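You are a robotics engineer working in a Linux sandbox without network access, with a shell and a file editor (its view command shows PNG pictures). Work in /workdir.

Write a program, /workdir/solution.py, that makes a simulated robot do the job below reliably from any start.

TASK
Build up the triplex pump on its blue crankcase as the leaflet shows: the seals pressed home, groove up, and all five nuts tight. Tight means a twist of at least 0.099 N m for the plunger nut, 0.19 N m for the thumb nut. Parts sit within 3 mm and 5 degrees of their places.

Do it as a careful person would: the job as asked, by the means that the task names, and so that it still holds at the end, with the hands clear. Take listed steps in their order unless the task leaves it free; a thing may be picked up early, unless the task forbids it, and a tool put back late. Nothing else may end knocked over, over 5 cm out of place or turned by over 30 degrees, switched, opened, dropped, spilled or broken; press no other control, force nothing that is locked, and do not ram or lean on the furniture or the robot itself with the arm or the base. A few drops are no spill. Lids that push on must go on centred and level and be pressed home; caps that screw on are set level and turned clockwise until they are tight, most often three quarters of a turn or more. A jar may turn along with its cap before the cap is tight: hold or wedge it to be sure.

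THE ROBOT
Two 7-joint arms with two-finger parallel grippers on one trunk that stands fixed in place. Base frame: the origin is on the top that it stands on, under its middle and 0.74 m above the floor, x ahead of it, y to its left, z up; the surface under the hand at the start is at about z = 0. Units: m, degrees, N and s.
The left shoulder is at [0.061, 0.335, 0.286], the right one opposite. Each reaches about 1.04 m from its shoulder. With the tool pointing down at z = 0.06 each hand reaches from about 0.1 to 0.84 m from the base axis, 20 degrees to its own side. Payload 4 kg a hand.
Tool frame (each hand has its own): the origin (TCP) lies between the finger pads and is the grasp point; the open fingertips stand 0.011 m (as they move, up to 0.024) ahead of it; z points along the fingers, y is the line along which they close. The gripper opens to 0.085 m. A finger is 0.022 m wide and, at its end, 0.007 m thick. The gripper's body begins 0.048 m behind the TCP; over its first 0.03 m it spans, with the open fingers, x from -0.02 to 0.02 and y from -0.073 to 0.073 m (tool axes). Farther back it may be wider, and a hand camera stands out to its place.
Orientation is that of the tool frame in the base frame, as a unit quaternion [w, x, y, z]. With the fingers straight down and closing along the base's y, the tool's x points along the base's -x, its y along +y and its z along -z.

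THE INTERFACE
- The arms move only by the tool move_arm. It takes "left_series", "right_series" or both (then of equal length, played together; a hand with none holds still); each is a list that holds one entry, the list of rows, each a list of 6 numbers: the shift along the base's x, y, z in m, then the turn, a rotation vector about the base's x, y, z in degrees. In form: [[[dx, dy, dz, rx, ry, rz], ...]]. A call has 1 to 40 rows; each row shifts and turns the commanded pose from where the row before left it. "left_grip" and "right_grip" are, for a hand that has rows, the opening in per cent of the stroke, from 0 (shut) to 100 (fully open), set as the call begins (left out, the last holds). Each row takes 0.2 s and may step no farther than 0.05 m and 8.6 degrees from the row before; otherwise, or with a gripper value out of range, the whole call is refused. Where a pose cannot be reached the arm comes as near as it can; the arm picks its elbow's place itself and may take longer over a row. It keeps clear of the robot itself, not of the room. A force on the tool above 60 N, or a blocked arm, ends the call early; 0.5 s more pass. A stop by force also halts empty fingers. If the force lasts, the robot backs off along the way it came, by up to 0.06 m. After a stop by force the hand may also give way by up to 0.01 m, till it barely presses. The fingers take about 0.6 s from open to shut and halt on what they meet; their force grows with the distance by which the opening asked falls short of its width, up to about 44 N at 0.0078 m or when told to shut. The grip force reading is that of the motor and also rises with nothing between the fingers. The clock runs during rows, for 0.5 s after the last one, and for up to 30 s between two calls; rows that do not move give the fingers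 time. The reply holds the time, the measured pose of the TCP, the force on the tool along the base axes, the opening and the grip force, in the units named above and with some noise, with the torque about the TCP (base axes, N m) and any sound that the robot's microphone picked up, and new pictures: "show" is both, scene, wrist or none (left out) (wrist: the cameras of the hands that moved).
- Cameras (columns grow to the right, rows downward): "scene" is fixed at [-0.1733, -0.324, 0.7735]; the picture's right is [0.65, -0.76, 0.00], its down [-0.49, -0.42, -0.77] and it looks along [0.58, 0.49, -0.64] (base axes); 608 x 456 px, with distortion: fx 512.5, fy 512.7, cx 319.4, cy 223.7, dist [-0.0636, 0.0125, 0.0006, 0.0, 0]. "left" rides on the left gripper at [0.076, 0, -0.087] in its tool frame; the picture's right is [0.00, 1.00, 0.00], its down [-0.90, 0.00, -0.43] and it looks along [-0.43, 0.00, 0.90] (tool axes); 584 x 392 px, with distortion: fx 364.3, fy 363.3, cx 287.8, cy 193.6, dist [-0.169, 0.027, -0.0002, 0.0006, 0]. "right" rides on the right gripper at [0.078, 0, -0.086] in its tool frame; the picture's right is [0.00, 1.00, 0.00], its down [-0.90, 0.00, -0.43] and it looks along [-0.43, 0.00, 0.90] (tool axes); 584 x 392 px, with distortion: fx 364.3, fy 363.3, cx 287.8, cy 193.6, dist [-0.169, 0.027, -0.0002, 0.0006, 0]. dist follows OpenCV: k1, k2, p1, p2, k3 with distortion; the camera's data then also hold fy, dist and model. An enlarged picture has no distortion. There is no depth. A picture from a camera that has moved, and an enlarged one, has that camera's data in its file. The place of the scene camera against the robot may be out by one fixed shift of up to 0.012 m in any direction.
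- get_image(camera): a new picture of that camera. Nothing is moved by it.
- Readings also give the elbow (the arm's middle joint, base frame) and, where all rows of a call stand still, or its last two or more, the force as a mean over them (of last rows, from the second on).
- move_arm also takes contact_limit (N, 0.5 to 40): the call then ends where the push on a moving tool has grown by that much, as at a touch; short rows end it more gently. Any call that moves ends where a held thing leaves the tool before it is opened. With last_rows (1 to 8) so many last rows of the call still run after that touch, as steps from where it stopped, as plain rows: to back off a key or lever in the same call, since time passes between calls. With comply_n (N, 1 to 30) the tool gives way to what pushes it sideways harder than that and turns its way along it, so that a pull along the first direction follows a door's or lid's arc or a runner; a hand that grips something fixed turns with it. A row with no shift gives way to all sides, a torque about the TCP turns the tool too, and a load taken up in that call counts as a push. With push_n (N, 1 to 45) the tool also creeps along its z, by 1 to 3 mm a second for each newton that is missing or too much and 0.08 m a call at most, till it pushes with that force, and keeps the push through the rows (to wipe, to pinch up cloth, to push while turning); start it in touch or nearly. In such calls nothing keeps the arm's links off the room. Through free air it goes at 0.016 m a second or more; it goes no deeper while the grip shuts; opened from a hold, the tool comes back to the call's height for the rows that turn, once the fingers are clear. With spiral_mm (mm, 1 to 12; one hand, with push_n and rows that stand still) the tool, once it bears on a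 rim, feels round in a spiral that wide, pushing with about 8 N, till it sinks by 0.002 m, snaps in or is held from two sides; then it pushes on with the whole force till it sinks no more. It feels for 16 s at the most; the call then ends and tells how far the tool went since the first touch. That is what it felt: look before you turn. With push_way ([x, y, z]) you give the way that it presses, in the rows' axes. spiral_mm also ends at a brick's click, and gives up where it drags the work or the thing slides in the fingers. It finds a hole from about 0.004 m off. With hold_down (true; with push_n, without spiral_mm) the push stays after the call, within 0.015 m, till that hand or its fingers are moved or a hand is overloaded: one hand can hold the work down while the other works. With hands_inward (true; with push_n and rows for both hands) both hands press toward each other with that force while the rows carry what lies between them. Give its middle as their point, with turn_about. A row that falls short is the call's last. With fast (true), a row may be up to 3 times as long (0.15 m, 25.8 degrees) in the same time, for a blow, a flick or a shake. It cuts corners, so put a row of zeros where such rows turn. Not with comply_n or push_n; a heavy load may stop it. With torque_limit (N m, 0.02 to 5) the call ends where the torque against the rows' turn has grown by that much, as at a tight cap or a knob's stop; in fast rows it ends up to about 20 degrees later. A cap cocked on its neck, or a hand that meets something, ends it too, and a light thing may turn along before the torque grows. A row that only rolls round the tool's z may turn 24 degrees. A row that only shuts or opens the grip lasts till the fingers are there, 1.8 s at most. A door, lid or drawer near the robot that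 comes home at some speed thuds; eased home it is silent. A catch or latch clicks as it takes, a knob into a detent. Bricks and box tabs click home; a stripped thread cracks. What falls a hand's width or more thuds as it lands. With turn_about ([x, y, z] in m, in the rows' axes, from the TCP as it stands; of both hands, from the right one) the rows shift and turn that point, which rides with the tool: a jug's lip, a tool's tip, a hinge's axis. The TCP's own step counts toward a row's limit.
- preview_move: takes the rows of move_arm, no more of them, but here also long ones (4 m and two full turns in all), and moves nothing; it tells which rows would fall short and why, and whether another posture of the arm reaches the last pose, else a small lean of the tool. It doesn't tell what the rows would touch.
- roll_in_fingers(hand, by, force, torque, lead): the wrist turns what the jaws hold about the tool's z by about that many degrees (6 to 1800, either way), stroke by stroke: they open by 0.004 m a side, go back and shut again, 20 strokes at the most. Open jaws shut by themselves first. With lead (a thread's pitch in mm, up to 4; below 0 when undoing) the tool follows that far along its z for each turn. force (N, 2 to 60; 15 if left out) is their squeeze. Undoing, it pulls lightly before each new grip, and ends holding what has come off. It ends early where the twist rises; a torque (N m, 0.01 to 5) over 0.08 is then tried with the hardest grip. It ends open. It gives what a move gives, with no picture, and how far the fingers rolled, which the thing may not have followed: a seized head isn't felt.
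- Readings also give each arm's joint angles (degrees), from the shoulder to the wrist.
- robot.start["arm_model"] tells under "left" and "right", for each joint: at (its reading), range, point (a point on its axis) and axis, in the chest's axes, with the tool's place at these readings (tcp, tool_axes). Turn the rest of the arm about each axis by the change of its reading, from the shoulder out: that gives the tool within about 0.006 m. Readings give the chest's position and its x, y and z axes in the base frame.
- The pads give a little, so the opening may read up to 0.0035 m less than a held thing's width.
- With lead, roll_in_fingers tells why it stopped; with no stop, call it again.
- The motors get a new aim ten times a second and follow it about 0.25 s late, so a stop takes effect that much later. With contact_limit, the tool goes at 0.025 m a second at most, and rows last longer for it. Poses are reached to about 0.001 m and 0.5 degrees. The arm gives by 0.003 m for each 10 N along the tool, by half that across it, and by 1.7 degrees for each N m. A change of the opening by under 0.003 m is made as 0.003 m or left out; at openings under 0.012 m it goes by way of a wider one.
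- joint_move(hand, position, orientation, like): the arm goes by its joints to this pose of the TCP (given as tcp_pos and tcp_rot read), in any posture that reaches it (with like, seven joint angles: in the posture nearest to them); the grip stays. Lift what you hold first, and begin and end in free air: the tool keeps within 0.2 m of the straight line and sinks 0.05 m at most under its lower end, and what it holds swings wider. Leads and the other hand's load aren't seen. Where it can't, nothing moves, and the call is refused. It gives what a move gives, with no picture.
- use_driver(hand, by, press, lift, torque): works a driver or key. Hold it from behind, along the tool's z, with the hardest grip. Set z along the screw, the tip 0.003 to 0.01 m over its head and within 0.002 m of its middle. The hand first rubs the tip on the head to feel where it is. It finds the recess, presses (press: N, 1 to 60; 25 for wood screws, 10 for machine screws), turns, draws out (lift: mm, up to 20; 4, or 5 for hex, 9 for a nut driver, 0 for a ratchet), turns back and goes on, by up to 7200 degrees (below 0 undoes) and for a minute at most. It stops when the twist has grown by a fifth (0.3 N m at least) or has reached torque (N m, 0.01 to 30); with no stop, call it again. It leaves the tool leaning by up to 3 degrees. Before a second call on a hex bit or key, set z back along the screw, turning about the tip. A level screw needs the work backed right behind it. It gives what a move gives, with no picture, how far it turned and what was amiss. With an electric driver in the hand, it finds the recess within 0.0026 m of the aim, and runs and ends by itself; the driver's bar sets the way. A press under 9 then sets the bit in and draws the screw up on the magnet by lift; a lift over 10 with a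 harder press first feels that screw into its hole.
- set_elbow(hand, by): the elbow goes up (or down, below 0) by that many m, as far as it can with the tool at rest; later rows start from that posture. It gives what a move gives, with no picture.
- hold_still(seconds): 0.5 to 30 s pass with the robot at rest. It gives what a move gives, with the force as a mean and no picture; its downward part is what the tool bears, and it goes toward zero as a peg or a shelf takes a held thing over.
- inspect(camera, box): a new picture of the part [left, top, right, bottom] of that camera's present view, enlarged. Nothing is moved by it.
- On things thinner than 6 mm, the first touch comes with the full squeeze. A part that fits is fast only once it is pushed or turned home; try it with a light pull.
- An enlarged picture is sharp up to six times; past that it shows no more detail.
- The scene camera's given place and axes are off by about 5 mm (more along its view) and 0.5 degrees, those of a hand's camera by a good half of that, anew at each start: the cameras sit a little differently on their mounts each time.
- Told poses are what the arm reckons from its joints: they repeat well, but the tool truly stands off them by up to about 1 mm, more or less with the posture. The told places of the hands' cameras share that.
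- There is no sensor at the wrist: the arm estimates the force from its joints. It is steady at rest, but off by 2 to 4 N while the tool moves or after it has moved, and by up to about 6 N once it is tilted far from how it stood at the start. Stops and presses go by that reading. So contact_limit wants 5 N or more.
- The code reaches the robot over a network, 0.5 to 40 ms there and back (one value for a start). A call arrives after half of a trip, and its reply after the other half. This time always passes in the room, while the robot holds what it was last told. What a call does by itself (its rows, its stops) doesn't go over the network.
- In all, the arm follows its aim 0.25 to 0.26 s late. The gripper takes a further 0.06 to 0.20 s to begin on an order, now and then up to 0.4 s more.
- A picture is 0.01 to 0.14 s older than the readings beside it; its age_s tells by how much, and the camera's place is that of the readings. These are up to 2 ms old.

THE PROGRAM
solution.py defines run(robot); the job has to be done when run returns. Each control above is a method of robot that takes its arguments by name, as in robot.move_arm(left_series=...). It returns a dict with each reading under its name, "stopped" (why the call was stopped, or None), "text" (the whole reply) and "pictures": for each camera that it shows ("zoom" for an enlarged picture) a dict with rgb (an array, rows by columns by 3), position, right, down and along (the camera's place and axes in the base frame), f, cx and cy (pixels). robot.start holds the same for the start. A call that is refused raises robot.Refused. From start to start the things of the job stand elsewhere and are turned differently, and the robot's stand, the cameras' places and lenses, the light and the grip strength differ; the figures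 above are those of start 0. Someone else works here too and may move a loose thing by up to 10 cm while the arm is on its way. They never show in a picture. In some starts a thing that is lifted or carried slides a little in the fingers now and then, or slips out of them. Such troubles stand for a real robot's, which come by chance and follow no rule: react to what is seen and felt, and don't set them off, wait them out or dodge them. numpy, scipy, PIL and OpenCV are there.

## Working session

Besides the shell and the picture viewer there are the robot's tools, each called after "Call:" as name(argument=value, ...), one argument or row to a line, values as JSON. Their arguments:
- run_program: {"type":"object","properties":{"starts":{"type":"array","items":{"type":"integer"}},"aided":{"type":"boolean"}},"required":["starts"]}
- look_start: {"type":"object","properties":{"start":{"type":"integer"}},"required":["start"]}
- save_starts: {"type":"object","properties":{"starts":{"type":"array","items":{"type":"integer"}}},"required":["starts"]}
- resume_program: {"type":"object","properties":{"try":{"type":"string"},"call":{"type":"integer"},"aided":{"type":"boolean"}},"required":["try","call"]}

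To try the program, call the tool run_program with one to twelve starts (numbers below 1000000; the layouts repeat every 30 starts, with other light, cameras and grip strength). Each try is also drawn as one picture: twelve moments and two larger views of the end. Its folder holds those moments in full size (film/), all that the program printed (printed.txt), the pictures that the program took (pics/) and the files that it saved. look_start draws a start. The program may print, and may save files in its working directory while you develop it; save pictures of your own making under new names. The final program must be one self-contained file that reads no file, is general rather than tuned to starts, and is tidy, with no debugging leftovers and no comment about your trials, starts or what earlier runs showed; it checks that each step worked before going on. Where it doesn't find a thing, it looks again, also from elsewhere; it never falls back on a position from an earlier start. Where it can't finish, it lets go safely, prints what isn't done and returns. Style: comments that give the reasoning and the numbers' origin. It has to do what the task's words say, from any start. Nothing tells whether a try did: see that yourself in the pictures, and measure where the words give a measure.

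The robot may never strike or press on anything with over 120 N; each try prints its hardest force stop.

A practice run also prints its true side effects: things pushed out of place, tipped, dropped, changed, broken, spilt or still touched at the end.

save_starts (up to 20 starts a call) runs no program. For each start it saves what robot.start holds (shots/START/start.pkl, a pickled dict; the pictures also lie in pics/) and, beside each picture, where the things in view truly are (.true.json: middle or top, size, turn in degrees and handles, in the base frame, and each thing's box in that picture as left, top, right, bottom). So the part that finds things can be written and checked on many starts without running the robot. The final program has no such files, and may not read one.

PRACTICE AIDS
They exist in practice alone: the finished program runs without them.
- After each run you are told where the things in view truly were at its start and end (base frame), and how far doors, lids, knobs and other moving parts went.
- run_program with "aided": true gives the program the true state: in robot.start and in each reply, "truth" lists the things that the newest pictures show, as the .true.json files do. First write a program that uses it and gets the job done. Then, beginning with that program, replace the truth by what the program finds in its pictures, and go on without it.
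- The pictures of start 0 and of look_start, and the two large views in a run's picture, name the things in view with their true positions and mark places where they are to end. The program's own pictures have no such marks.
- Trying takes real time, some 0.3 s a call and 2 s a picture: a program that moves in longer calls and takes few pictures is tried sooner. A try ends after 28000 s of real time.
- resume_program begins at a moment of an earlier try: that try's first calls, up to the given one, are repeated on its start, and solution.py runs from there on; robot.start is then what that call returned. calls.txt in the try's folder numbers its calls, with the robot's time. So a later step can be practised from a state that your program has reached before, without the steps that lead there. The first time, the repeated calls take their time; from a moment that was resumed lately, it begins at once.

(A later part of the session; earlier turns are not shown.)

```bash
cd /workdir && cat src/50_space.py src/60_arm.py
```

```text
# ---------------------------------------------------------------------------------------------
# Room for the hand

def fingertip(opening):
    """How far the fingertips stand ahead of the TCP: each finger swings on a link of 0.057 m."""
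    return 0.0243 - 0.057 + np.sqrt(0.057 ** 2 - (opening / 2 - 0.0055) ** 2)


def hand_boxes(opening):
    """The hand's outline as boxes in the tool frame, with y folded to one side. Each row holds
    the least and greatest x, y and z."""
    half, tip, wrist = opening / 2, fingertip(opening), -WRIST_TO_TCP - 0.05
    return np.array([[-0.011, 0.011, half, half + 0.007, wrist, tip],            # fingertip
                     [-0.011, 0.011, half, half + 0.013, wrist, tip - 0.007],    # finger
                     [-0.018, 0.018, -1.0, half + 0.040, wrist, tip - 0.044],    # links
                     [-0.021, 0.021, -1.0, 0.074, wrist, -0.047],                # palm
                     [-0.039, 0.039, -1.0, 0.074, wrist, -0.077],                # body
                     [-0.055, 0.100, -1.0, 0.020, wrist, -0.082],                # camera and plug
                     [-0.050, 0.080, -1.0, 0.050, wrist, -0.135]])               # wrist module


def clearance(pose, boxes, points):
    """Least distance between the hand and any of the points; zero where they touch."""
    x, y, z = ((points - pose.p) @ pose.R).T
    near = (np.abs(x) < 0.2) & (np.abs(y) < 0.2) & (z > boxes[:, 4].min())
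    gaps = [np.maximum(boxes[:, 2 * k] - values[near, None], values[near, None] - boxes[:, 2 * k + 1])
            for k, values in enumerate((x, np.abs(y), z))]
    return float(np.sqrt(sum(np.maximum(gap, 0) ** 2 for gap in gaps).min(initial=0.01)))


def slab(xs, ys, zs, step=0.01):
    """Points that fill a box; each of xs, ys and zs is a pair of bounds."""
    ticks = [np.linspace(low, high, int(np.ceil((high - low) / step)) + 1) for low, high in (xs, ys, zs)]
    return np.stack(np.meshgrid(*ticks), axis=-1).reshape(-1, 3)


def hide_hand(view, position, axes, opening):
    """Marks the fingers and their links in a picture from the hand's own camera."""
    half, tip = opening / 2 - 0.002, fingertip(opening) + 0.002
    for side in (-1, 1):
        for width, inner, outer, front in ((0.012, 0.0, 0.015, tip), (0.019, -0.004, 0.045, tip - 0.042)):
            corners = slab((-width, width), (half + inner, half + outer), (-0.045, front))
            view.hide(position + (corners * [1, side, 1]) @ axes.T)


def robot_points():
    """The robot's fixed parts: the column under each arm, and the trunk's foot, bracket and pole."""
    rings = [circle(0, z, 0.050 if z < 0.18 else 0.075, 24)[:, 0] + shoulder * [1, 1, 0]
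             for shoulder in SHOULDERS.values() for z in np.arange(0.0, 0.37, 0.02)]
    rings += [circle(-0.16 * z, z, 0.025, 10)[:, 0] for z in np.arange(0.12, 0.8, 0.02)]
    return np.vstack([*rings, circle(0, 0.05, 0.052, 30)[:, 0], slab((-0.11, 0.07), (-0.03, 0.03), (0.115, 0.115))])


def crankcase_points(case):
    """The crankcase's plate with its bolts, its body and shaft, and its rods and studs."""
    posts = [circle(x, z, ROD_RADIUS, 6)[:, 0] for xs, top in ((ROD_XS, ROD_TOP), (STUD_XS, STUD_TOP))
             for x in xs for z in np.arange(top, DECK_Z, -0.012)]
    bolts = [circle(x, 0.012, 0.007, 8)[:, 0] + [0, y, 0] for x in (-0.11, 0.11) for y in (-0.05, 0.05)]
    return case.to_base(np.vstack([slab(*[(-half, half) for half in PLATE_HALF], (PLATE_Z, PLATE_Z), 0.006),
                                   slab((-0.093, 0.093), (-0.044, 0.044), (0.03, DECK_Z), 0.009),
                                   slab((-0.068, 0.068), (-0.053, 0.053), (0.032, 0.032), 0.009),
                                   slab((-0.125, 0.125), (-0.012, 0.012), (0.04, 0.04), 0.006), *posts, *bolts]))


def part_points(part):
    """Points on the outside of a part."""
    kind = part.kind
    if kind is MANIFOLD:
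        points = [slab((-0.06, 0.06), (-0.021, 0.021), (kind.height,) * 2, 0.006),
                  slab((-0.087, 0.087), (-0.009, 0.009), (0.02, EAR_TOP), 0.008),
                  slab((-0.05, 0.05), (-0.026, 0.026), (0.04, 0.04), 0.01)]      # the ports on its sides
    else:
        heights = np.linspace(0, kind.height, 2 + int(kind.height / 0.015))
        points = [circle(0, z, kind.radius, 16)[:, 0] for z in heights]
    return part.to_base(np.vstack(points))


def gap(part, places):
    """How far places on the bench lie outside a part's outline."""
    x, y, _ = np.moveaxis(Frame(part.place, part.yaw).from_base(places), -1, 0)
    if part.tip == LYING:
        half = STUD_XS[1] + EAR_RADIUS if part.toppled else part.kind.radius
        return np.maximum(np.abs(x) - part.kind.height / 2, np.abs(y) - half)
    if part.kind is MANIFOLD:
        return np.minimum(np.hypot(np.maximum(np.abs(x) - 0.042, 0), y) - 0.024,
                          np.hypot(np.maximum(np.abs(x) - STUD_XS[1], 0), y) - EAR_RADIUS)
    return np.hypot(x, y) - part.kind.radius


class Bench:
    """What is known of the bench: where the loose parts are, and what else is in the hand's way."""

    CELL = 0.01
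    FENCE = 0.36                  # the wall stands close behind the leaflet: the hand stays this side of it

    def __init__(self, case):
        self.case, self.parts, self.built, self.mistakes = case, [], [], []
        self.kinds = (*ROUND_KINDS, MANIFOLD)     # those that are still wanted
        xs, ys = np.arange(-0.7, 0.7, self.CELL), np.arange(0.45, -self.FENCE, -self.CELL)
        self.cells = case.to_base(np.stack(np.broadcast_arrays(xs[:, None], ys[None, :], 0.0), axis=-1))
        fence = case.to_base(slab((-0.9, 0.9), (-self.FENCE,) * 2, (0.0, 0.7), 0.03))
        self.fixed = np.vstack([robot_points(), crankcase_points(case), fence])
        # A cell is known once it has been seen bare, or under a thing whose shape is known.
        self.known = (np.abs(xs[:, None]) < 0.135) & (np.abs(ys[None, :]) < 0.072)
        for foot in (*SHOULDERS.values(), up(0)):
            self.known |= np.linalg.norm((self.cells - foot)[..., :2], axis=-1) < 0.065
        self.others = self.other_things()

    def observe(self, view):
        """Takes in a picture: forgets parts that are gone, adds or corrects those that it shows.
        Returns its materials."""
        for box in (((-0.125, 0.125), (-0.064, 0.064), (0.0, 0.01)), ((-0.125, 0.125), (-0.012, 0.012), (0.0, 0.04)),
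                    ((-0.092, 0.092), (-0.045, 0.045), (0.0, DECK_Z)), ((-0.09, 0.09), (-0.012, 0.012), (0.0, 0.125))):
            view.hide(self.case.to_base(slab(*box, step=0.05)))
        for part in self.built:
            view.hide(part_points(part))
        materials = Materials(view)
        self.parts = [part for part in self.parts if not self.shown_gone(part, view, materials)]
        for part in find_parts(view, materials, self.kinds):
            if self.credit(part) > FAINTEST_PART:
                self.add(part)
        bare = cv2.erode(cv2.blur(materials.bench, (3, 3)), np.ones((3, 3)))
        near = np.linalg.norm(self.cells - view.eye, axis=-1) < 0.7
        seen = ((sample(bare, view.project(self.cells)) > 0.7) & near).astype(np.uint8)
        self.known |= cv2.morphologyEx(seen, cv2.MORPH_OPEN, np.ones((2, 2))) > 0
        self.others = self.other_things()
        return materials

    def credit(self, part):
        """A sighting's score, less something for each time that a close look did not bear it out."""
        times = sum(wrong.kind is part.kind and gap(wrong, part.place) < 0.005 for wrong in self.mistakes)
        return part.score - 0.25 * times

    def of_kind(self, kind):
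        return [part for part in self.parts if part.kind is kind]

    def remove(self, part):
        self.parts = [other for other in self.parts if other is not part]

    def strays(self, view, materials, kind):
        """Blobs of a kind's colour and size that no sure part accounts for, the likeliest first:
        a part that has fallen over looks like that. Other people's things do too, but the bench
        under those has never been seen bare; and none of them looks surely like the manifold."""
        def likely(stray):
            under = gap(stray, self.cells) < self.CELL / 2
            if self.known[under].sum() > 0.7 * under.sum():
                return self.credit(stray) > FAINTEST_PART
            return stray.toppled and self.credit(stray) > SURE_PART

        for part in self.parts:
            if part.score > SURE_PART:
                view.hide(part_points(part))
        return sorted(filter(likely, find_strays(view, materials, kind)), key=lambda stray: -self.credit(stray))

    @staticmethod
    def shown_gone(part, view, materials):
        """Whether there is bench in place of both its body and its top; glossy flanks mirror the bench."""
        kind = part.kind
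        rings = np.array([circle(0, k * kind.height, (kind.bore + kind.face) / 2, 12)[:, 0] for k in (0.7, 1.0)])
        return sample(materials.bench, view.project(part.to_base(rings))).mean(axis=1).min() > 0.75

    def add(self, part):
        """Two parts cannot share a place. The manifold always wins, since its ears look like
        plungers. Else the better sighting does, and of two that agree in kind, the newer; but
        only a close look tells which way up a part is."""
        def outranks(new, old):
            if (new.kind is MANIFOLD) != (old.kind is MANIFOLD):
                return new.kind is MANIFOLD
            return new.score >= old.score - (0.3 if new.kind is old.kind and old.tip == UPRIGHT else 0.0)

        rivals = [old for old in self.parts if min(gap(old, part.place), gap(part, old.place)) < 0.007
                  or old.kind is part.kind is MANIFOLD]
        if all(outranks(part, old) for old in rivals):
            part.score = max([part.score] + [old.score for old in rivals if old.kind is part.kind])
            self.parts = [old for old in self.parts if old not in rivals] + [part]
            self.known |= gap(part, self.cells) < 0.016

    def other_things(self):
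        """Points on the top and sides of whatever covers the cells that are not known. Small things
        lie flat, under 0.04 m. A wide one is taken for a leaflet, whose board rises away from the
        robot twice as fast as it recedes, up to 0.27 m."""
        unknown = (~self.known).astype(np.uint8)
        wide = cv2.dilate(cv2.morphologyEx(unknown, cv2.MORPH_OPEN, np.ones((13, 13))), np.ones((3, 3))) & unknown
        depth = np.zeros(wide.shape)
        for row in range(wide.shape[1]):
            depth[:, row] = wide[:, row] * (depth[:, row - 1] + self.CELL)
        heights = np.where(wide, np.minimum(2 * depth, 0.27), 0.04 * unknown)
        sides = wide > cv2.erode(wide, np.ones((3, 3)))
        return np.vstack([(self.cells + heights[..., None] * up(1))[heights > 0]]
                         + [self.cells[sides & (heights > z)] + up(z) for z in np.arange(0.04, 0.27, 0.04)])

    def build_on(self, part):
        self.built.append(part)
        self.fixed = np.vstack([self.fixed, part_points(part)])

    def obstacles(self, but=None):
        return np.vstack([self.fixed, self.others] + [part_points(part) for part in self.parts if part is not but])


# ---------------------------------------------------------------------------------------------
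# Moving an arm

ROW_SHIFT, ROW_TURN, ROWS_A_CALL = 0.045, 8.0, 40         # a little under the interface's limits
OVER_ALL = 0.31                   # TCP height that clears the leaflet, the tallest thing on the bench
WAY_HEIGHTS = (0.13, 0.19, 0.25, OVER_ALL)
WAY_MARGIN = 0.02                 # the arm follows late, and so cuts its curves by about half of this


def arc(side, start, end):
    """Poses, about a row apart, that lead round the shoulder from one pose to another. The yaw
    goes the way that does not pass the wrist's end stop, where the camera looks outward."""
    def polar(pose):
        out = pose.p - SHOULDERS[side]
        return np.array([bearing(out), np.hypot(*out[:2]), out[2], (pose.yaw - bearing(out)) % 360, pose.lean])

    first, change = polar(start), polar(end) - polar(start)
    length = np.hypot(np.radians(change[0]) * (first[1] + max(change[1], 0)), np.hypot(*change[1:3]))
    turn = np.hypot(change[0] + change[3], change[4])
    count = int(max(length / ROW_SHIFT, turn / ROW_TURN, abs(change[0]) / ROW_TURN)) + 1
    return [Pose(SHOULDERS[side] + about("z", way) @ [radius, 0, height], way + yaw, lean)
            for way, radius, height, yaw, lean in first + np.linspace(0, 1, count + 1)[1:, None] * change]


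def straight(start, end, step=ROW_SHIFT):
    yaw, lean = wrap(end.yaw - start.yaw), end.lean - start.lean
    count = int(max(np.linalg.norm(end.p - start.p) / step, np.hypot(yaw, lean) / ROW_TURN)) + 1
    return [Pose(start.p + k * (end.p - start.p), start.yaw + k * yaw, start.lean + k * lean)
            for k in np.linspace(0, 1, count + 1)[1:]]


def route(side, start, goal, boxes, points):
    """Legs of a way between two poses that is in reach and keeps clear, or None. It goes up,
    across and down: as low as it can, and by a detour round the shoulder, with the tool upright,
    only if it must."""
    def room(pose):
        return clearance(pose, boxes, points)

    def detour(pose, radius):
        out = (pose.p - SHOULDERS[side]) * [1, 1, 0]
        return Pose(pose.p - out + radius * unit(out), pose.yaw)

    def passable(leg, margin):
        return all(in_reach(side, pose, 1.0) and room(pose) >= margin for pose in leg)

    rising, sinking = (min(WAY_MARGIN, 0.6 * room(pose)) for pose in (start, goal))
    for radius in (None, 0.34, 0.45, 0.28, 0.56):
        for height in WAY_HEIGHTS:
            first, last = (pose.at_height(max(height, pose.p[2])) for pose in (start, goal))
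            stops = [first, last] if radius is None else [first, detour(first, radius), detour(last, radius), last]
            legs = [straight(start, first), *(arc(side, a, b) for a, b in zip(stops, stops[1:])), straight(last, goal)]
            across = min(WAY_MARGIN, 0.8 * room(first), 0.8 * room(last))
            if across > 0.006 and all(map(passable, legs, [rising, *[across] * (len(legs) - 2), sinking])):
                return legs
    return None


class Arm:
    def __init__(self, robot, side):
        self.robot, self.side = robot, side
        self.mount, self.opening, self.heard = np.zeros(6), STROKE, set()
        self.take(robot.start)
        self.resume()

    def take(self, reply):
        self.reply = reply
        self.heard.update(re.findall(r"\w+", str(reply.get("heard", ""))))
        w, x, y, z = self.read("tcp_rot")
        self.p, self.R = np.array(self.read("tcp_pos")), Rotation.from_quat([x, y, z, w]).as_matrix()

    def read(self, name):
        return self.reply[f"{self.side}_{name}"]

    def resume(self):
        """Rows count from the commanded pose, which a stop or a built-in move leaves at the hand."""
        self.aim_p, self.aim_R = self.p, self.R
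        self.pose = Pose.nearest_to(self.p, self.R)

    def row_to(self, pose):
        """The row that leads on to a pose; for the one it is at, a row that stands quite still."""
        if pose is self.pose:
            return [0.0] * 6
        row = [float(v) for v in (*(pose.p - self.aim_p), *turn_between(self.aim_R, pose.R))]
        self.pose, self.aim_p, self.aim_R = pose, pose.p, pose.R
        return row

    def follow(self, poses, opening=None, **options):
        """Goes through the poses, one to a row. Returns why a force stopped it, or None; it also
        ends where the arm falls short."""
        if opening is not None:
            self.opening = opening
            options[f"{self.side}_grip"] = float(np.clip(100 * opening / STROKE, 0, 100))
        for first in range(0, len(poses), ROWS_A_CALL):
            rows = [self.row_to(pose) for pose in poses[first:first + ROWS_A_CALL]]
            self.take(self.robot.move_arm(**{f"{self.side}_series": [rows]}, **options))
            if self.reply["stopped"]:
                self.resume()
                if "left the tool" in self.reply["stopped"]:
                    raise Trouble("the part slipped from the fingers")
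                return self.reply["stopped"]
            if "out of reach" in self.reply["text"] and not self.is_at(self.pose):
                self.resume()
                return None
        if self.is_at(self.pose):                 # a stop can leave the count 2 mm out; one reading scatters by 0.5 mm
            self.aim_p = self.pose.p + 0.3 * (self.p - self.pose.p)
        return None

    def is_at(self, pose):
        return np.linalg.norm(self.p - pose.p) < 0.004 and np.linalg.norm(turn_between(self.R, pose.R)) < 2

    def swing(self, pose):
        """Goes by the joints, which also sets the elbow straight up; by rows if that is refused."""
        x, y, z, w = Rotation.from_matrix(pose.R).as_quat()
        try:
            self.take(self.robot.joint_move(hand=self.side, position=pose.p.tolist(), orientation=[w, x, y, z],
                                            like=posture(self.side, pose).tolist()))
            self.pose, self.aim_p, self.aim_R = pose, pose.p, pose.R
        except self.robot.Refused:
            self.follow(arc(self.side, self.pose, pose) + [pose])
        if not self.is_at(pose):
            self.resume()
            raise Trouble(f"the {self.side} arm was held up: {self.reply['stopped']}")

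    def lift_elbow(self):
        """An elbow that has swung out sideways would sweep the wall or the leaflet."""
        upright = posture(self.side, self.pose)
        height = self.read("elbow")[2] - SHOULDERS[self.side][2]
        if upright is not None and height < UPPER_ARM * np.cos(np.radians(upright[1])) - 0.04:
            self.take(self.robot.set_elbow(hand=self.side, by=0.3))
            self.resume()

    def overturned(self):
        """Whether the wrist is flipped, or turned on past its end stop with the elbow's help."""
        upright = posture(self.side, self.pose)
        return not in_reach(self.side, self.pose, 1.0) or abs(self.read("joint angles")[6] - upright[6]) > 120

    def wound_up(self):
        """Turning the tool swings the elbow sideways, while the reach is reckoned with it upright."""
        return abs(self.read("joint angles")[2]) > 55 or self.overturned()

    def rise(self, height, opening=None, step=ROW_SHIFT):
        return self.follow(straight(self.pose, self.pose.at_height(max(height, self.pose.p[2])), step), opening)

    def sink(self, pose, force, step):
        """Goes over a pose, then down to it until the tool meets that force; where a shoulder of
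        the robot overhangs the pose, it goes down on a slant. True if it gets all the way."""
        above = pose.at_height(self.pose.p[2])
        touch = self.follow(straight(self.pose, above) + [above] + straight(above, pose, step), contact_limit=force)
        if not touch and not self.is_at(pose):
            touch = self.follow(straight(self.pose, pose, step), contact_limit=force)
        return not touch and self.is_at(pose)

    def set_jaws(self, opening):
        self.follow([self.pose], opening)

    def home(self, toward):
        """A pose high over the bench from which a move by the joints, which may sink, is safe."""
        out = unit((toward - SHOULDERS[self.side]) * [1, 1, 0])
        return Pose(SHOULDERS[self.side] * [1, 1, 0] + 0.38 * out + up(0.36), bearing(-out))

    def draw_in(self):
        """Rises and comes back from wherever the hand is."""
        self.rise(0.33)
        self.follow(straight(self.pose, Pose(self.home(self.p).p, self.pose.yaw)))

    def look(self):
        view = View(self.robot.get_image(camera=self.side)["pictures"][self.side], self.mount)
        hide_hand(view, self.p, self.R, self.read("width"))
        return view

    def look_closely(self, view, point, radius):
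        """An enlarged picture of the ball round a point that `view` has just shown."""
        reply = self.robot.inspect(camera=self.side, box=view.box_around(point, radius))
        return View(reply["pictures"]["zoom"], self.mount)
```

```bash
cd /workdir && cat src/65_grip.py src/80_job.py
```

```text
# ---------------------------------------------------------------------------------------------
# Gripping a part

PAD = 0.011                       # half the width of a finger
FLOOR_GAP = 0.002                 # the fingertips stay this far above the bench
# Leaning further, the camera or the wrist would come within 0.02 m of the bench. The two leans
# are a quarter turn apart: gripped at one and set down at the other, a lying part stands up.
LEAN_BACK, LEAN_FORTH = -55, 35
ASIDE = 0.006                     # a part may sit this far from the middle of the pads
TRUE_ENOUGH = 4                   # a part that leans less than this in the fingers can go on its seat


def open_width(part):
    """Jaws that pass a part with 8 mm on each side, or go between the manifold's plugs."""
    return PLUG_WIDTH + 0.007 if part.toppled else 2 * part.kind.radius + 0.016


def corner_height(pose, kind):
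    """Height of the lowest corner of the fingertips, closed on a part."""
    return pose.p[2] + pose.R[2, 2] * fingertip(2 * kind.radius) - PAD * abs(pose.R[2, 0])


def grip_pose(part, yaw, lean):
    """The pads touch a part along two lines beside its axis. A leaning fingertip has one low
    corner, which must stay off the bench both now and after a quarter turn; so the axis is laid
    `edge` from that corner, and `depth` inside the pad."""
    if part.toppled:                              # see PlugHold; the fingertips go 12 mm past the plug's axis
        return Pose(part.to_base(up(HEAD_TOP + PAD)) + up(fingertip(PLUG_WIDTH) - 0.012), yaw)
    kind, slant = part.kind, abs(np.sin(np.radians(lean)))
    if part.tip != LYING:
        edge, depth = PAD * (1 - abs(lean) / 60), 0.0
        point = part.place + up(kind.tips if part.tip == UPRIGHT else 0.0)
    elif slant > 0.5:
        point, edge, depth = part.centre, min(0.018, (kind.radius - 0.003) / slant), 0.0012
    else:
        point, edge, depth = part.centre, PAD, 0.005
    pose = Pose(point, yaw, lean)
    pose = pose.moved(-pose.R @ [np.sign(lean) * (PAD - edge), 0, fingertip(2 * kind.radius) - depth])
    return pose.moved(up(max(0.0, FLOOR_GAP - corner_height(pose, kind))))


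def hover_pose(pose, part=None):
    """From here the camera has the whole of the part that the pose is to grip in its picture. A
    toppled manifold is longer than the jaws are wide, so it has to show ahead of the fingertips."""
    back = (part.centre - pose.p) @ pose.R[:, 0] - 0.015 if part and part.toppled else 0.015
    return pose.moved(up(0.07) + back * pose.R[:, 0])


class Hold:
    """How a part sits in the fingers: its middle in the tool frame, and the lean that the tool
    would need to have it upright."""

    def __init__(self, kind, centre, lean):
        self.kind, self.centre, self.width = kind, np.array(centre, float), 2 * kind.radius
        self.lean = wrap(lean, 180 if kind in REVERSIBLE else 360)
        self.axes = Pose(up(0), 0, self.lean).R.T

    @staticmethod
    def of(part, pose):
        """The hold that jaws closing at a pose get; they push the part to their middle."""
        tip = part.tip if abs(wrap(pose.yaw - part.yaw)) < 90 else -part.tip
        centre = (part.centre - pose.p) @ pose.R * [1, 0, 1]
        return (PlugHold if part.toppled else Hold)(part.kind, centre, pose.lean + tip)

    def to_tool(self, points):
        """From the part's own frame."""
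        return (points - up(self.kind.height / 2)) @ self.axes.T + self.centre

    def to_base(self, points, arm):
        return self.to_tool(points) @ arm.R.T + arm.p

    def pose_for(self, centre, yaw, lean):
        pose = Pose(centre, yaw, lean)
        return pose.moved(-pose.R @ self.centre)

    def setting_down(self):
        """The tool's lean, and the part's tip, for setting it down as near upright as can be. A
        part let go within 10 degrees of a flat side settles on that."""
        tip = next(tip for tip in (0, 90, -90, 180) if LEAN_BACK - 10 <= wrap(self.lean - tip) <= LEAN_FORTH + 10)
        return float(np.clip(wrap(self.lean - tip), LEAN_BACK - 2, LEAN_FORTH + 2)), tip

    def at_rest(self, place, yaw):
        """The part as a tool with that yaw sets it down."""
        tip = self.setting_down()[1]
        return Part(self.kind, place, yaw + 180 * (tip < 0), abs(tip))

    def relays(self):
        """How often the part has to be set down and gripped anew before it can go on its seat."""
        return 0 if abs(self.lean) < TRUE_ENOUGH else 1 + abs(self.setting_down()[1]) // 90

    def boxes(self):
        radius = self.kind.radius
        half = (STUD_XS[1] + EAR_RADIUS, 0.028) if self.kind is MANIFOLD else (radius, radius)
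        corners = self.to_tool(slab((-half[0], half[0]), (-half[1], half[1]), (0, self.kind.height), step=1.0))
        low, high = corners.min(axis=0), corners.max(axis=0)
        return np.vstack([hand_boxes(self.width), [low[0], high[0], -1.0, high[1], low[2], high[2]]])

    def measured(self, view, arm):
        """The hold as an enlarged picture shows it, and the share of the outline that fits."""
        eye = ((view.eye - arm.p) @ arm.R - self.centre) @ self.axes + up(self.kind.height / 2)
        outline = part_outline(self.kind, eye)
        outline = outline[view.inside(view.project(self.to_base(outline[:, 0], arm)), 10)]

        def model(x):
            yield view, Hold(self.kind, x[:3], x[3]).to_base(outline, arm)

        expected = np.r_[self.centre, self.lean]
        shift, _ = best_shift(view, self.to_base(outline, arm), grid(0.0005, 0.008, 0.0015, 0.002) @ arm.R.T)
        start = expected + np.r_[shift @ arm.R, 0]
        x, share = fit_edges(model, start, [0.003, 0.001, 0.003, 4.0], (6, 4, 3, 2, 2, 1.5), expected)
        return Hold(self.kind, x[:3], x[3]), share


class PlugHold(Hold):
    """The jaws cannot span the manifold's length. So a toppled one is pinched by its middle plug,
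    with the fingers' edges flat on the head, and turned up. The wrist manages 70 degrees, which
    leaves it well inside the 33 from which it settles on its foot. That needs the camera to end
    on top: held the other way round, the manifold is just moved."""

    def __init__(self, kind, centre, lean):
        super().__init__(kind, centre, lean)
        self.width, self.axes = PLUG_WIDTH, self.axes @ about("z", 90)

    def setting_down(self):
        return (-70.0, UPRIGHT) if self.lean < 0 else (0.0, LYING)

    def at_rest(self, place, yaw):
        return Part(MANIFOLD, place, yaw + 90) if self.lean < 0 else Part(MANIFOLD, place, yaw, LYING)


def room_to_grip(side, part, pose, points):
    """Least clearance of the open hand at a part, or 0 where the arm cannot do it."""
    boxes, hover = hand_boxes(open_width(part)), hover_pose(pose, part)
    if not (in_reach(side, pose) and in_reach(side, hover, 0.5)):
        return 0.0
    return min(clearance(pose, boxes, points), clearance(hover, boxes, points),
               4 * clearance(pose, boxes[2:], part_points(part)))


def placed_grip(side, part, yaw, lean, points):
    """Clearance and pose of the grip with that yaw and lean. Where room is short, an upright hand
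    stands aside by as much as its pads allow."""
    pose = grip_pose(part, yaw, lean)
    options = [(room_to_grip(side, part, pose, points), pose)]
    if options[0][0] < ASIDE and lean == 0 and part.tip != LYING and in_reach(side, pose, 0.2):
        for shifted in (pose.moved(way * ASIDE * pose.R[:, 0]) for way in (-1, 1)):
            options.append((min(room_to_grip(side, part, shifted, points), ASIDE), shifted))
    return max(options, key=lambda option: option[0])


def grips(side, part, points):
    """Costs and poses of the ways to grip a part: best with few relays to follow, roomy, and with
    the wrist near the middle of its range."""
    points = points[np.linalg.norm(points - part.place, axis=1) < 0.5]
    yaws = part.yaw + np.array([0, 180]) if part.kind is MANIFOLD or part.tip == LYING else np.arange(0, 360, 10)
    leans = {UPRIGHT: (0, 8, -8, 16, -16, 24, -24, 32, -32, -40), LYING: (LEAN_BACK, LEAN_FORTH, 0, 16, -16),
             HEADLONG: (LEAN_BACK, LEAN_FORTH, 0, 16, -16, -32)}[part.tip]
    options = []
    for rank, lean in enumerate(leans):
        for yaw in yaws:
            cost = 1.5 * Hold.of(part, grip_pose(part, yaw, lean)).relays() + rank / 10
            if all(cost < other for other, _ in options):
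                room, pose = placed_grip(side, part, yaw, lean, points)
                if room > 0.003:
                    options.append((cost + 0.008 / min(room, 0.025) + abs(posture(side, pose)[6]) / 500, pose))
    return options


# ---------------------------------------------------------------------------------------------
# The job

# Where each part's foot belongs, in the crankcase frame and in the leaflet's order.
Seat = namedtuple("Seat", "kind x z")
SEATS = [Seat(kind, x, z) for kind, xs, z in (
    (PLUNGER, ROD_XS, DECK_Z),
    (PLUNGER_NUT, ROD_XS, DECK_Z + PLUNGER.height),
    (RING, ROD_XS, DECK_Z),
    (SEAL, ROD_XS, DECK_Z + RING.height),
    (MANIFOLD, [0.0], BOSS_Z),
    (THUMB_NUT, STUD_XS, BOSS_Z + EAR_TOP)) for x in xs]

# A nut meets its thread `travel` above its seat. `twist` is well above what the task asks for;
# `least` leaves a tenth to spare, for pads that slide round the nut before they get that far.
Thread = namedtuple("Thread", "travel twist least")
THREADS = {PLUNGER_NUT: Thread(0.007, 0.18, 0.11), THUMB_NUT: Thread(0.0078, 0.30, 0.21)}

CARRY_Z = STUD_TOP + 0.012        # height of a part's foot when it arrives over its seat
LEAD_IN = 12                      # N: enough for the chamfers to lead a part onto its rod
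# Touch and pictures each tell a height to about 1 mm.
ON_ROD_END = 0.002                # a nut that bears on the rod's end is 3 mm higher than on the thread
ON_EDGE = 0.006                   # any other part that is caught on an edge is 9 mm too high at least
SEATED = 0.0035                   # the task allows 3 mm, and pictures show a part about 1 mm too high


class Job(Worker):
    def begin(self):
        self.find_crankcase()
        # With the camera looking along the row the jaws close across it, where there is room.
        self.along, self.across = (self.easier_yaw(self.case.yaw + turn) for turn in (0, 90))
        self.go(Pose(self.case.p + up(LOOK_Z), self.along), STROKE, self.bench.fixed)
        self.case = refit_crankcase(self.arm.look(), self.case)
        self.survey()

    def easier_yaw(self, yaw):
        """Of a yaw and its opposite, the one with the wrist nearer the middle of its range."""
        over = self.case.p + up(LOOK_Z)
        return min((yaw, yaw + 180), key=lambda way: abs(posture(self.main.side, Pose(over, way))[6]))

    def part_at(self, seat, high=0.0):
        return Part(seat.kind, self.case.to_base([seat.x, 0, seat.z + high]), self.along)

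    def pose_at(self, seat, high):
        """The pose that has the part in the hand so high above its seat."""
        lean = 0.0 if seat.kind in THREADS else self.hold.lean
        return self.hold.pose_for(self.part_at(seat, high).centre, self.along, lean)

    def height_held(self, seat):
        return self.hold.to_base(up(0), self.arm)[2] - seat.z

    def height_seen(self, seat):
        """How far above its seat a slanting look shows the part on its rod, or None if it is not
        there. The picture gives a line of sight to the part; it is where that meets the rod."""
        play = (STUD_TOP if seat.kind in (MANIFOLD, THUMB_NUT) else ROD_TOP + 0.003) - seat.z
        middle = self.part_at(seat, play / 2).centre
        view = self.view_of(middle, middle[2] + 0.09, self.across, 45)
        if view is None:
            raise Trouble("there is no way to the crankcase")
        close = self.arm.look_closely(view, middle, 0.1 if seat.kind is MANIFOLD else 0.045)
        part = self.part_at(seat).moved(refit_crankcase(view, self.case).p - self.case.p)
        guesses = [part.moved(up(high)) for high in np.arange(0.0, play + 0.001, 0.002)]
        screens = [other for other in self.bench.built if other.kind in (PLUNGER, PLUNGER_NUT)]
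        fit = locate(close, guesses, grid(0.0005, 0.001, 0.001, 0.001), screens)
        sight, home = fit.part.centre - view.eye, part.centre - view.eye
        off = sight * (home[:2] @ sight[:2]) / (sight[:2] @ sight[:2]) - home
        return off[2] if fit.share > 0.35 and np.hypot(*off[:2]) < 0.0025 else None

    def fetch(self, seat):
        """Brings a part over its seat, upright and in the working arm's fingers."""
        for _ in range(8):
            self.pick(seat.kind)
            if self.arm is self.main and not self.hold.relays():
                if not self.go(self.pose_at(seat, CARRY_Z - seat.z)):
                    raise Trouble("there is no way to the crankcase")
                self.measure_hold()
                if not self.hold.relays():
                    return
            self.set_aside()
        raise Trouble(f"the {seat.kind.name} cannot be got upright in the fingers")

    def lower(self, seat):
        """Lowers the part by touch. Where it bears on an edge, the hand feels round for the way in."""
        arm, below = self.arm, self.pose_at(seat, -0.012)
        highest = THREADS[seat.kind].travel + ON_ROD_END if seat.kind in THREADS else ON_EDGE
        for spiral in (False, True, True):
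            if spiral:
                arm.follow([arm.pose] * 2, push_n=8, spiral_mm=4)
                arm.resume()
                below = arm.pose.at_height(below.p[2])
            arm.sink(below, LEAD_IN, 0.0025)
            if self.holding() and self.height_held(seat) < highest:
                return
        raise Trouble(f"the {seat.kind.name} does not go down onto its seat")

    def press(self):
        """Presses a seal down till it is heard to snap home; push fits take 30 N at the most. Should
        it slide in the fingers instead, they close round the plunger and press on its lips."""
        arm = self.arm
        for force in (24, 36):
            if "snap" not in arm.heard:
                arm.sink(arm.pose.moved(up(-0.02)), force, 0.0015)
        self.let_go()
        if "snap" not in arm.heard:
            arm.rise(arm.p[2] + 0.018, step=0.01)
            arm.set_jaws(2 * PLUNGER.radius + 0.0015)
            arm.sink(arm.pose.moved(up(-0.03)), 36, 0.0015)
        if "snap" not in arm.heard:
            raise Trouble("the seal does not snap home")

    def screw(self, seat, high):
        """Runs a nut down from that height, two turns at a time with the hand set true again
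        between them. It is tight once the twist has risen, and then again with next to no turn;
        or three times, where the pads creep round it."""
        arm, thread, rises = self.arm, THREADS[seat.kind], 0
        for _ in range(14):
            arm.follow(straight(arm.pose, grip_pose(self.part_at(seat, max(high, 0.0)), arm.pose.yaw, 0)))
            twist = float(np.interp(high / PITCH, (-3, -1), (thread.least, thread.twist)))
            arm.take(self.robot.roll_in_fingers(hand=arm.side, by=720 if high > 0 and not rises else 240,
                                                force=30, torque=twist, lead=1000 * PITCH))
            arm.resume()
            why, rolled = arm.reply["stopped"] or "", arm.reply["fingers rolled"]
            if "nothing" in why:
                break
            high -= rolled / 360 * PITCH
            slipping = re.search(r"about ([\d.]+) N m", why)
            if "torque asked" in why or (slipping and float(slipping[1]) >= thread.least):
                rises += 1
                if rises >= (2 if rolled < 45 else 3):
                    return
        raise Trouble(f"the {seat.kind.name} does not get tight")

    def put_on(self, seat, high):
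        """Fits a part: a loose one, or the one that already sits so high on its rod."""
        if high is None:
            self.main.heard.clear()
            self.fetch(seat)
        else:
            part = self.part_at(seat, high)
            pose = grip_pose(part, self.along, 0)
            if not self.go(pose.at_height(max(LOOK_Z, pose.p[2] + 0.04)), open_width(part)):
                raise Trouble("there is no way to the crankcase")
            self.grip(part, pose)
        self.lower(seat)
        if seat.kind is SEAL:
            self.press()
        else:
            self.let_go()
        if seat.kind in THREADS:
            self.screw(seat, THREADS[seat.kind].travel if high is None else min(high, THREADS[seat.kind].travel))
        self.arm.rise(LOOK_Z, self.opening, 0.025)

    def recover(self, seat, count, attempt):
        """Frees the hand, and finds out where the part has got to. Returns its height if it is on its rod."""
        arm, place = self.arm, self.arm.p * [1, 1, 0]
        at_case = arm is self.main and np.linalg.norm(place - self.case.p) < 0.15
        if not self.holding():
            self.let_go()
        if at_case:
            arm.rise(LOOK_Z + 0.02, step=0.02)
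        elif arm.p[2] < 0.08:
            self.back_off()
        if self.way_to(arm.home(self.case.p), None, None) is None:
            self.unwind()                         # from so tight a spot no other way could be planned either
        if self.hold:
            self.set_aside()
        high = self.height_seen(seat) if at_case else None
        if high is None:
            self.find_again(seat.kind, count, place, self.along + 100 * attempt)
        return high

    def fit(self, seat, count):
        """Puts a part on its seat and sees that it is there; `count` of its kind are still loose."""
        high, trouble = None, None
        for attempt in range(12):
            try:
                if trouble:
                    trouble, high = None, self.recover(seat, count, attempt)
                self.put_on(seat, high)
                high = self.height_seen(seat)
                if high is None or high > SEATED:
                    raise Trouble(f"the {seat.kind.name} is not seen on its seat")
                self.bench.build_on(self.part_at(seat))
                return
            except Trouble as error:
                print(f"Setback: {error}.")
                trouble = error
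        raise trouble

    def finish(self):
        """Leaves the hand empty and clear. With no free spot for a part, it is lowered till it rests."""
        with suppress(Trouble):
            if self.holding():
                self.set_aside()
        with suppress(Trouble):
            if self.holding():
                self.arm.sink(self.arm.pose.at_height(0.0), 6, 0.003)
                self.let_go()
        with suppress(Trouble):
            self.arm.rise(OVER_ALL)


def run(robot):
    job, to_do = Job(robot), list(SEATS)
    try:
        job.begin()
        while to_do:
            job.bench.kinds = {seat.kind for seat in to_do}
            job.fit(to_do[0], sum(seat.kind is to_do[0].kind for seat in to_do))
            del to_do[0]
        print("The pump is built.")
    except (Trouble, robot.Refused) as trouble:
        print(f"Stopped: {trouble}. Not fitted: {', '.join(seat.kind.name for seat in to_do)}.")
    job.finish()
```

```bash
cd /workdir && cat src/70_work.py
```

```text
# ---------------------------------------------------------------------------------------------
# Work on the bench: looking round, picking up, setting down

# Middles of views that cover the bench, in the crankcase frame.
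SURVEY = ((-0.3, -0.1, 0), (-0.3, 0.17, 0), (0.0, 0.2, 0), (0.3, 0.17, 0), (0.3, -0.1, 0), (0.0, -0.1, 0))
LOOK_Z = 0.165                    # height of the empty hand's TCP over the crankcase
CLOSE_Z = 0.14                    # and for a close look at the bench


class Worker:
    """The arm nearer to the crankcase does the job. The other is parked pointing up, and comes
    down only to pass on a part that the first cannot get at."""

    def __init__(self, robot):
        self.robot, self.hold, self.opening = robot, None, STROKE
        self.main, self.spare = Arm(robot, "left"), Arm(robot, "right")
        self.arm, self.case, self.bench = self.main, None, None

    def set_case(self, case):
        """The crankcase is the same from both sides; its y is taken to point to the robot's side."""
        self.case = case if case.from_base(up(0))[1] > 0 else Frame(case.p, case.yaw + 180)
        self.bench = Bench(self.case)

    def park(self, arm):
        """Up there the hand is clear of the wall and of all that the other arm does."""
        shoulder = SHOULDERS[arm.side]
        way = bearing(self.case.to_base([0, 0.15 if arm is self.spare else -0.05, 0]) - shoulder)
        arm.draw_in()
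        arm.swing(Pose(shoulder + about("z", way) @ [0.42, 0, 0.70], way + 180, -105))

    def change_to(self, arm):
        if arm is not self.arm:
            self.unwind()
            self.park(self.arm)
            self.arm = arm
            arm.swing(arm.home(self.case.p))
        if not arm.mount.any():
            views = [self.view_of(self.case.p + up(0.05), 0.22, arm.pose.yaw + turn) for turn in (-50, 50)]
            _, arm.mount, _ = calibrate([view for view in views if view], self.case, 0.0005)

    def way_to(self, pose, opening, points):
        boxes = self.hold.boxes() if self.hold else hand_boxes(opening or self.arm.opening)
        legs = route(self.arm.side, self.arm.pose, pose, boxes, self.bench.obstacles() if points is None else points)
        return legs and [pose for leg in legs for pose in leg + leg[-1:]]

    def unwind(self):
        """Goes home and sets the elbow upright."""
        arm, home = self.arm, self.arm.home(self.case.p)
        arm.lift_elbow()
        way = None if arm.overturned() else self.way_to(home, None, None)
        if way is None:
            arm.draw_in()
        elif arm.follow(way):
            raise Trouble(f"the hand met something on its way up: {arm.reply['stopped']}")
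        arm.swing(home)

    def go(self, pose, opening=None, points=None):
        """Takes the hand to a pose, and waits till it stands still. False if there is no clear way."""
        arm = self.arm
        for retry in (False, True):
            arm.lift_elbow()
            if retry or arm.wound_up():
                self.unwind()
            way = self.way_to(pose, opening, points)
            if way is None:
                return False
            if arm.follow(way, opening):
                raise Trouble(f"the hand met something on its way: {arm.reply['stopped']}")
            if arm.is_at(pose):
                return True
            arm.resume()
        return False

    def view_of(self, point, height, yaw=None, slant=0):
        """A picture of a point from a height, as near as can be to a slant and, if one is given,
        to a yaw. An upright upper arm is shunned, since the joints below and above it then wind up."""
        arm, options = self.arm, []
        points = self.bench.obstacles()
        for turn in range(0, 360, 15):
            for lean in range(-50, 21, 10):
                pose = Pose.viewing(point, turn, lean, 0.0)
                sight = pose.R @ about("y", -CAMERA_SLANT)[:, 2]
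                pose = pose.moved(sight * (height - pose.p[2]) / sight[2])
                if in_reach(arm.side, pose):
                    detour = 0.7 * len(arc(arm.side, arm.pose, pose)) if yaw is None else 0.4 * abs(wrap(turn - yaw))
                    steepness = max(0, 10 - posture(arm.side, pose)[1])
                    options.append((abs(lean + CAMERA_SLANT - slant) + detour + steepness, pose))
        clear = (pose for _, pose in sorted(options, key=lambda option: option[0])
                 if clearance(pose, hand_boxes(STROKE), points) > 0.022)
        return arm.look() if any(self.go(pose, STROKE, points) for pose in islice(clear, 8)) else None

    def look_round(self, arm):
        """Views to four sides from high up. The hand stays on its bearing, which is known to be free."""
        arm.draw_in()
        home, views = arm.home(arm.p), []
        for turn in (-135, -45, 45, 135):
            arm.swing(Pose(home.p, home.yaw + turn))
            views.append(arm.look())
        return views

    def find_crankcase(self):
        """Finds it in the first pictures, or else by looking round, and gives the job to the nearer arm."""
        case, score = rough_crankcase([View(picture) for picture in self.robot.start["pictures"].values()])
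        if score < LIKELY_CASE:
            case, score = rough_crankcase(self.look_round(self.main) + self.look_round(self.spare))
        if score < LIKELY_CASE:
            raise Trouble("the crankcase is not found")
        self.set_case(case)
        self.main, self.spare = sorted((self.main, self.spare),
                                       key=lambda arm: np.linalg.norm(SHOULDERS[arm.side] - case.p))
        self.arm = self.main
        self.park(self.spare)
        for _ in range(3):
            if score >= LIKELY_CASE and self.measure_crankcase(case):
                return
            case, score = rough_crankcase(self.look_round(self.main))
        raise Trouble("the crankcase is not where it was seen")

    def measure_crankcase(self, rough):
        """Finds it anew from straight above, then from four sides to calibrate the camera. False
        if it is not there: a true fit has about three quarters of its outline on edges."""
        arm = self.arm
        ring = [Pose.viewing(rough.p + up(0.05), yaw, 0, 0.27) for yaw in range(0, 360, 5)]
        ring = [pose for pose in ring if in_reach(arm.side, pose) and in_reach(arm.side, pose.at_height(OVER_ALL))]
        if not ring:
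            return False
        arm.draw_in()
        ring.sort(key=lambda pose: posture(arm.side, pose)[6], reverse=arm.read("joint angles")[6] > 0)
        arm.swing(ring[0].at_height(OVER_ALL))
        views = [arm.look()]
        case, score = rough_crankcase(views)
        if score < LIKELY_CASE:
            return False
        self.set_case(case)
        for k in np.linspace(0, len(ring) - 1, 4).astype(int):
            if self.go(Pose.viewing(self.case.p + up(0.05), ring[k].yaw, 0, 0.27), STROKE, self.bench.fixed):
                views.append(arm.look())
        case, mount, share = calibrate(views, self.case, 0.02)
        if share < 0.5:
            return False
        self.set_case(case)
        arm.mount = mount
        for view in views:
            view.set_mount(mount)
            self.bench.observe(view)
        return True

    def survey(self):
        for place in self.case.to_base(SURVEY):
            view = self.view_of(place, OVER_ALL)
            if view:
                self.bench.observe(view)

    def examine(self, guess):
        """Takes a close look at what the hand is over. Returns the part that it is, or None."""
        arm, bench = self.arm, self.bench
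        view = arm.look()
        bench.observe(view)
        guess = next((part for part in bench.of_kind(guess.kind) if gap(guess, part.place) < 0.004), guess)
        part = identify(arm.look_closely(view, guess.centre, 0.1 if guess.kind is MANIFOLD else 0.04), guess)
        bench.remove(guess)
        if part:
            bench.add(part)
        else:
            bench.mistakes.append(guess)
        return part

    def search(self, kind, places, done, yaw=None):
        """Looks at one place after another, and closely at strays of a kind there, until `done()`."""
        for place in places:
            view = self.view_of(place, OVER_ALL, yaw)
            if view is None:
                continue
            strays = self.bench.strays(view, self.bench.observe(view), kind)
            for stray in [stray for stray in strays if gap(stray, place) < 0.2][:3]:
                if not done() and self.view_of(stray.place + up(kind.radius), CLOSE_Z):
                    self.examine(stray)
            if done():
                return

    def find_again(self, kind, count, place, yaw):
        """Looks round a place for all `count` loose parts of a kind. If then none can be gripped,
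        it looks at the whole bench, from a new side: that also shows more of the room round them."""
        def all_known():
            return sum(part.score > SURE_PART for part in self.bench.of_kind(kind)) >= count

        def one_to_grip():
            return any(self.choices(arm, self.bench.of_kind(kind)) for arm in (self.main, self.spare))

        self.search(kind, [place], all_known)
        if not one_to_grip():
            places = [part.place for part in self.bench.of_kind(kind) if part.score > SURE_PART]
            places += sorted(self.case.to_base(SURVEY), key=lambda spot: np.linalg.norm(spot - place))
            self.search(kind, places, one_to_grip, yaw)

    def choices(self, arm, parts):
        """Ways for an arm to grip any of these parts, the best first."""
        options = [(cost + 3 * (1 - self.bench.credit(part)), part, pose) for part in parts
                   for cost, pose in grips(arm.side, part, self.bench.obstacles(part))]
        return [option[1:] for option in sorted(options, key=lambda option: option[0])]

    def approach(self, kind):
        """Brings the open hand over a loose part of that kind; returns the part and the pose to grip it in."""
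        for arm in (self.main, self.spare):
            choices = self.choices(arm, self.bench.of_kind(kind))
            if choices:
                self.change_to(arm)
            for part, pose in choices[:30]:
                if self.go(hover_pose(pose, part), open_width(part)):
                    return part, pose
        raise Trouble(f"no {kind.name} is found where it can be gripped")

    def pick(self, kind):
        """Grips and lifts a loose part of that kind. Where the close look shows it otherwise than
        was thought, the grip is planned anew."""
        for _ in range(4):
            guess, planned = self.approach(kind)
            part = self.examine(guess)
            if part is None:
                raise Trouble(f"the {kind.name} is not where it was seen")
            turn = wrap(part.yaw - planned.yaw, 180) if kind is MANIFOLD or part.tip == LYING else 0.0
            room, pose = placed_grip(self.arm.side, part, planned.yaw + turn, planned.lean, self.bench.obstacles(part))
            as_planned = part.tip == guess.tip and Hold.of(part, pose).relays() <= Hold.of(guess, planned).relays()
            if room > 0.002 and as_planned:
                self.grip(part, pose)
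                self.back_off()
                return
        raise Trouble(f"the {kind.name} lies where it cannot be gripped")

    def grip(self, part, pose):
        """A plug is only 5 mm high, so the fingers come down clear of its head and then slide up to that."""
        arm, self.opening = self.arm, open_width(part)
        clear = pose.moved(0.003 * part.axes[:, 2]) if part.toppled else pose
        if not arm.sink(clear, 10, 0.005) and arm.p[2] > pose.p[2] + 0.002:
            raise Trouble(f"the fingers met something on their way to the {part.kind.name}")
        if part.toppled:
            arm.follow(straight(clear, pose, 0.001))
        arm.set_jaws(0.0)
        self.bench.remove(part)
        self.hold = Hold.of(part, Pose.nearest_to(arm.p, arm.R))
        if not self.holding():
            raise Trouble(f"the fingers did not close on the {part.kind.name}")

    def back_off(self):
        """Leaves the bench the way the hand came; straight up, a shoulder may be in the way."""
        self.arm.follow(straight(self.arm.pose, hover_pose(self.arm.pose), 0.018))

    def holding(self):
        return self.hold is not None and abs(self.arm.read("width") - self.hold.width) < 0.0025

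    def measure_hold(self):
        """A part may have slid in the fingers since it was gripped."""
        hold, arm = self.hold, self.arm
        if not self.holding():
            raise Trouble(f"the {hold.kind.name} slipped from the fingers")
        close = arm.look_closely(arm.look(), arm.p + arm.R @ hold.centre, 0.1 if hold.kind is MANIFOLD else 0.03)
        seen, share = hold.measured(close, arm)
        if share > 0.3:
            self.hold = seen

    def free_spots(self, kind):
        """Places before the trunk in the reach of both arms concerned: near and roomy ones first."""
        points, places = self.bench.obstacles(), self.case.to_base(slab((-0.6, 0.6), (-0.3, 0.33), (0, 0), 0.03))
        main, other = (np.linalg.norm((places - SHOULDERS[arm.side])[:, :2], axis=1) for arm in (self.main, self.arm))
        size = STUD_XS[1] + EAR_RADIUS if kind is MANIFOLD else kind.radius
        room = cKDTree(points[:, :2]).query(places[:, :2])[0] - size
        cost = np.linalg.norm(places - self.arm.p, axis=1) - 8 * np.minimum(room, 0.05)
        usable = (0.28 < main) & (main < 0.67) & (other < 0.7) & (room > 0.015) & (places[:, 0] > 0.12)
        return places[usable][np.argsort(cost[usable])]

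    def ways_to_set_down(self):
        """The part as it would rest, and the pose that leaves it so: first wherever the main arm
        then has a grip on it that is a step ahead, and last where it has none."""
        arm, hold, points, poorer = self.arm, self.hold, self.bench.obstacles(), []
        lean, _ = hold.setting_down()
        for place in self.free_spots(hold.kind):
            for yaw in arm.pose.yaw + np.array(sorted(range(-170, 181, 10), key=abs)):
                part = hold.at_rest(place, yaw)
                pose = hold.pose_for(part.centre, yaw, lean)
                pose = pose.moved(up(max(0.0, -corner_height(pose, hold.kind))))
                if room_to_grip(arm.side, part, pose, points) > 0.012 and clearance(pose, hold.boxes(), points) > 0.012:
                    regrips = grips(self.main.side, part, points)
                    relays = min((Hold.of(part, grip).relays() for _, grip in regrips), default=9)
                    if relays <= part.tip // 90:
                        yield part, pose
                        break
                    poorer.append((relays, part, pose))
                    if part.tip != LYING and hold.kind is not MANIFOLD:
                        break
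        yield from (way[1:] for way in sorted(poorer, key=lambda way: way[0]))

    def set_aside(self):
        """Sets the part in the hand down on a free spot of the bench, by touch."""
        arm = self.arm
        for part, pose in islice(self.ways_to_set_down(), 20):
            if self.go(pose.moved(up(0.04))):
                break
        else:
            raise Trouble(f"there is no room to set the {self.hold.kind.name} down")
        arm.follow(straight(arm.pose, pose.moved(up(0.015)), 0.01))
        arm.sink(pose.moved(up(-0.012)), 6, 0.0015)
        self.let_go()
        self.bench.add(part)
        arm.rise(arm.p[2] + 0.05, step=0.02)

    def let_go(self):
        """Opens the jaws as wide as they came down to the part."""
        self.hold = None
        self.arm.set_jaws(self.opening)
```

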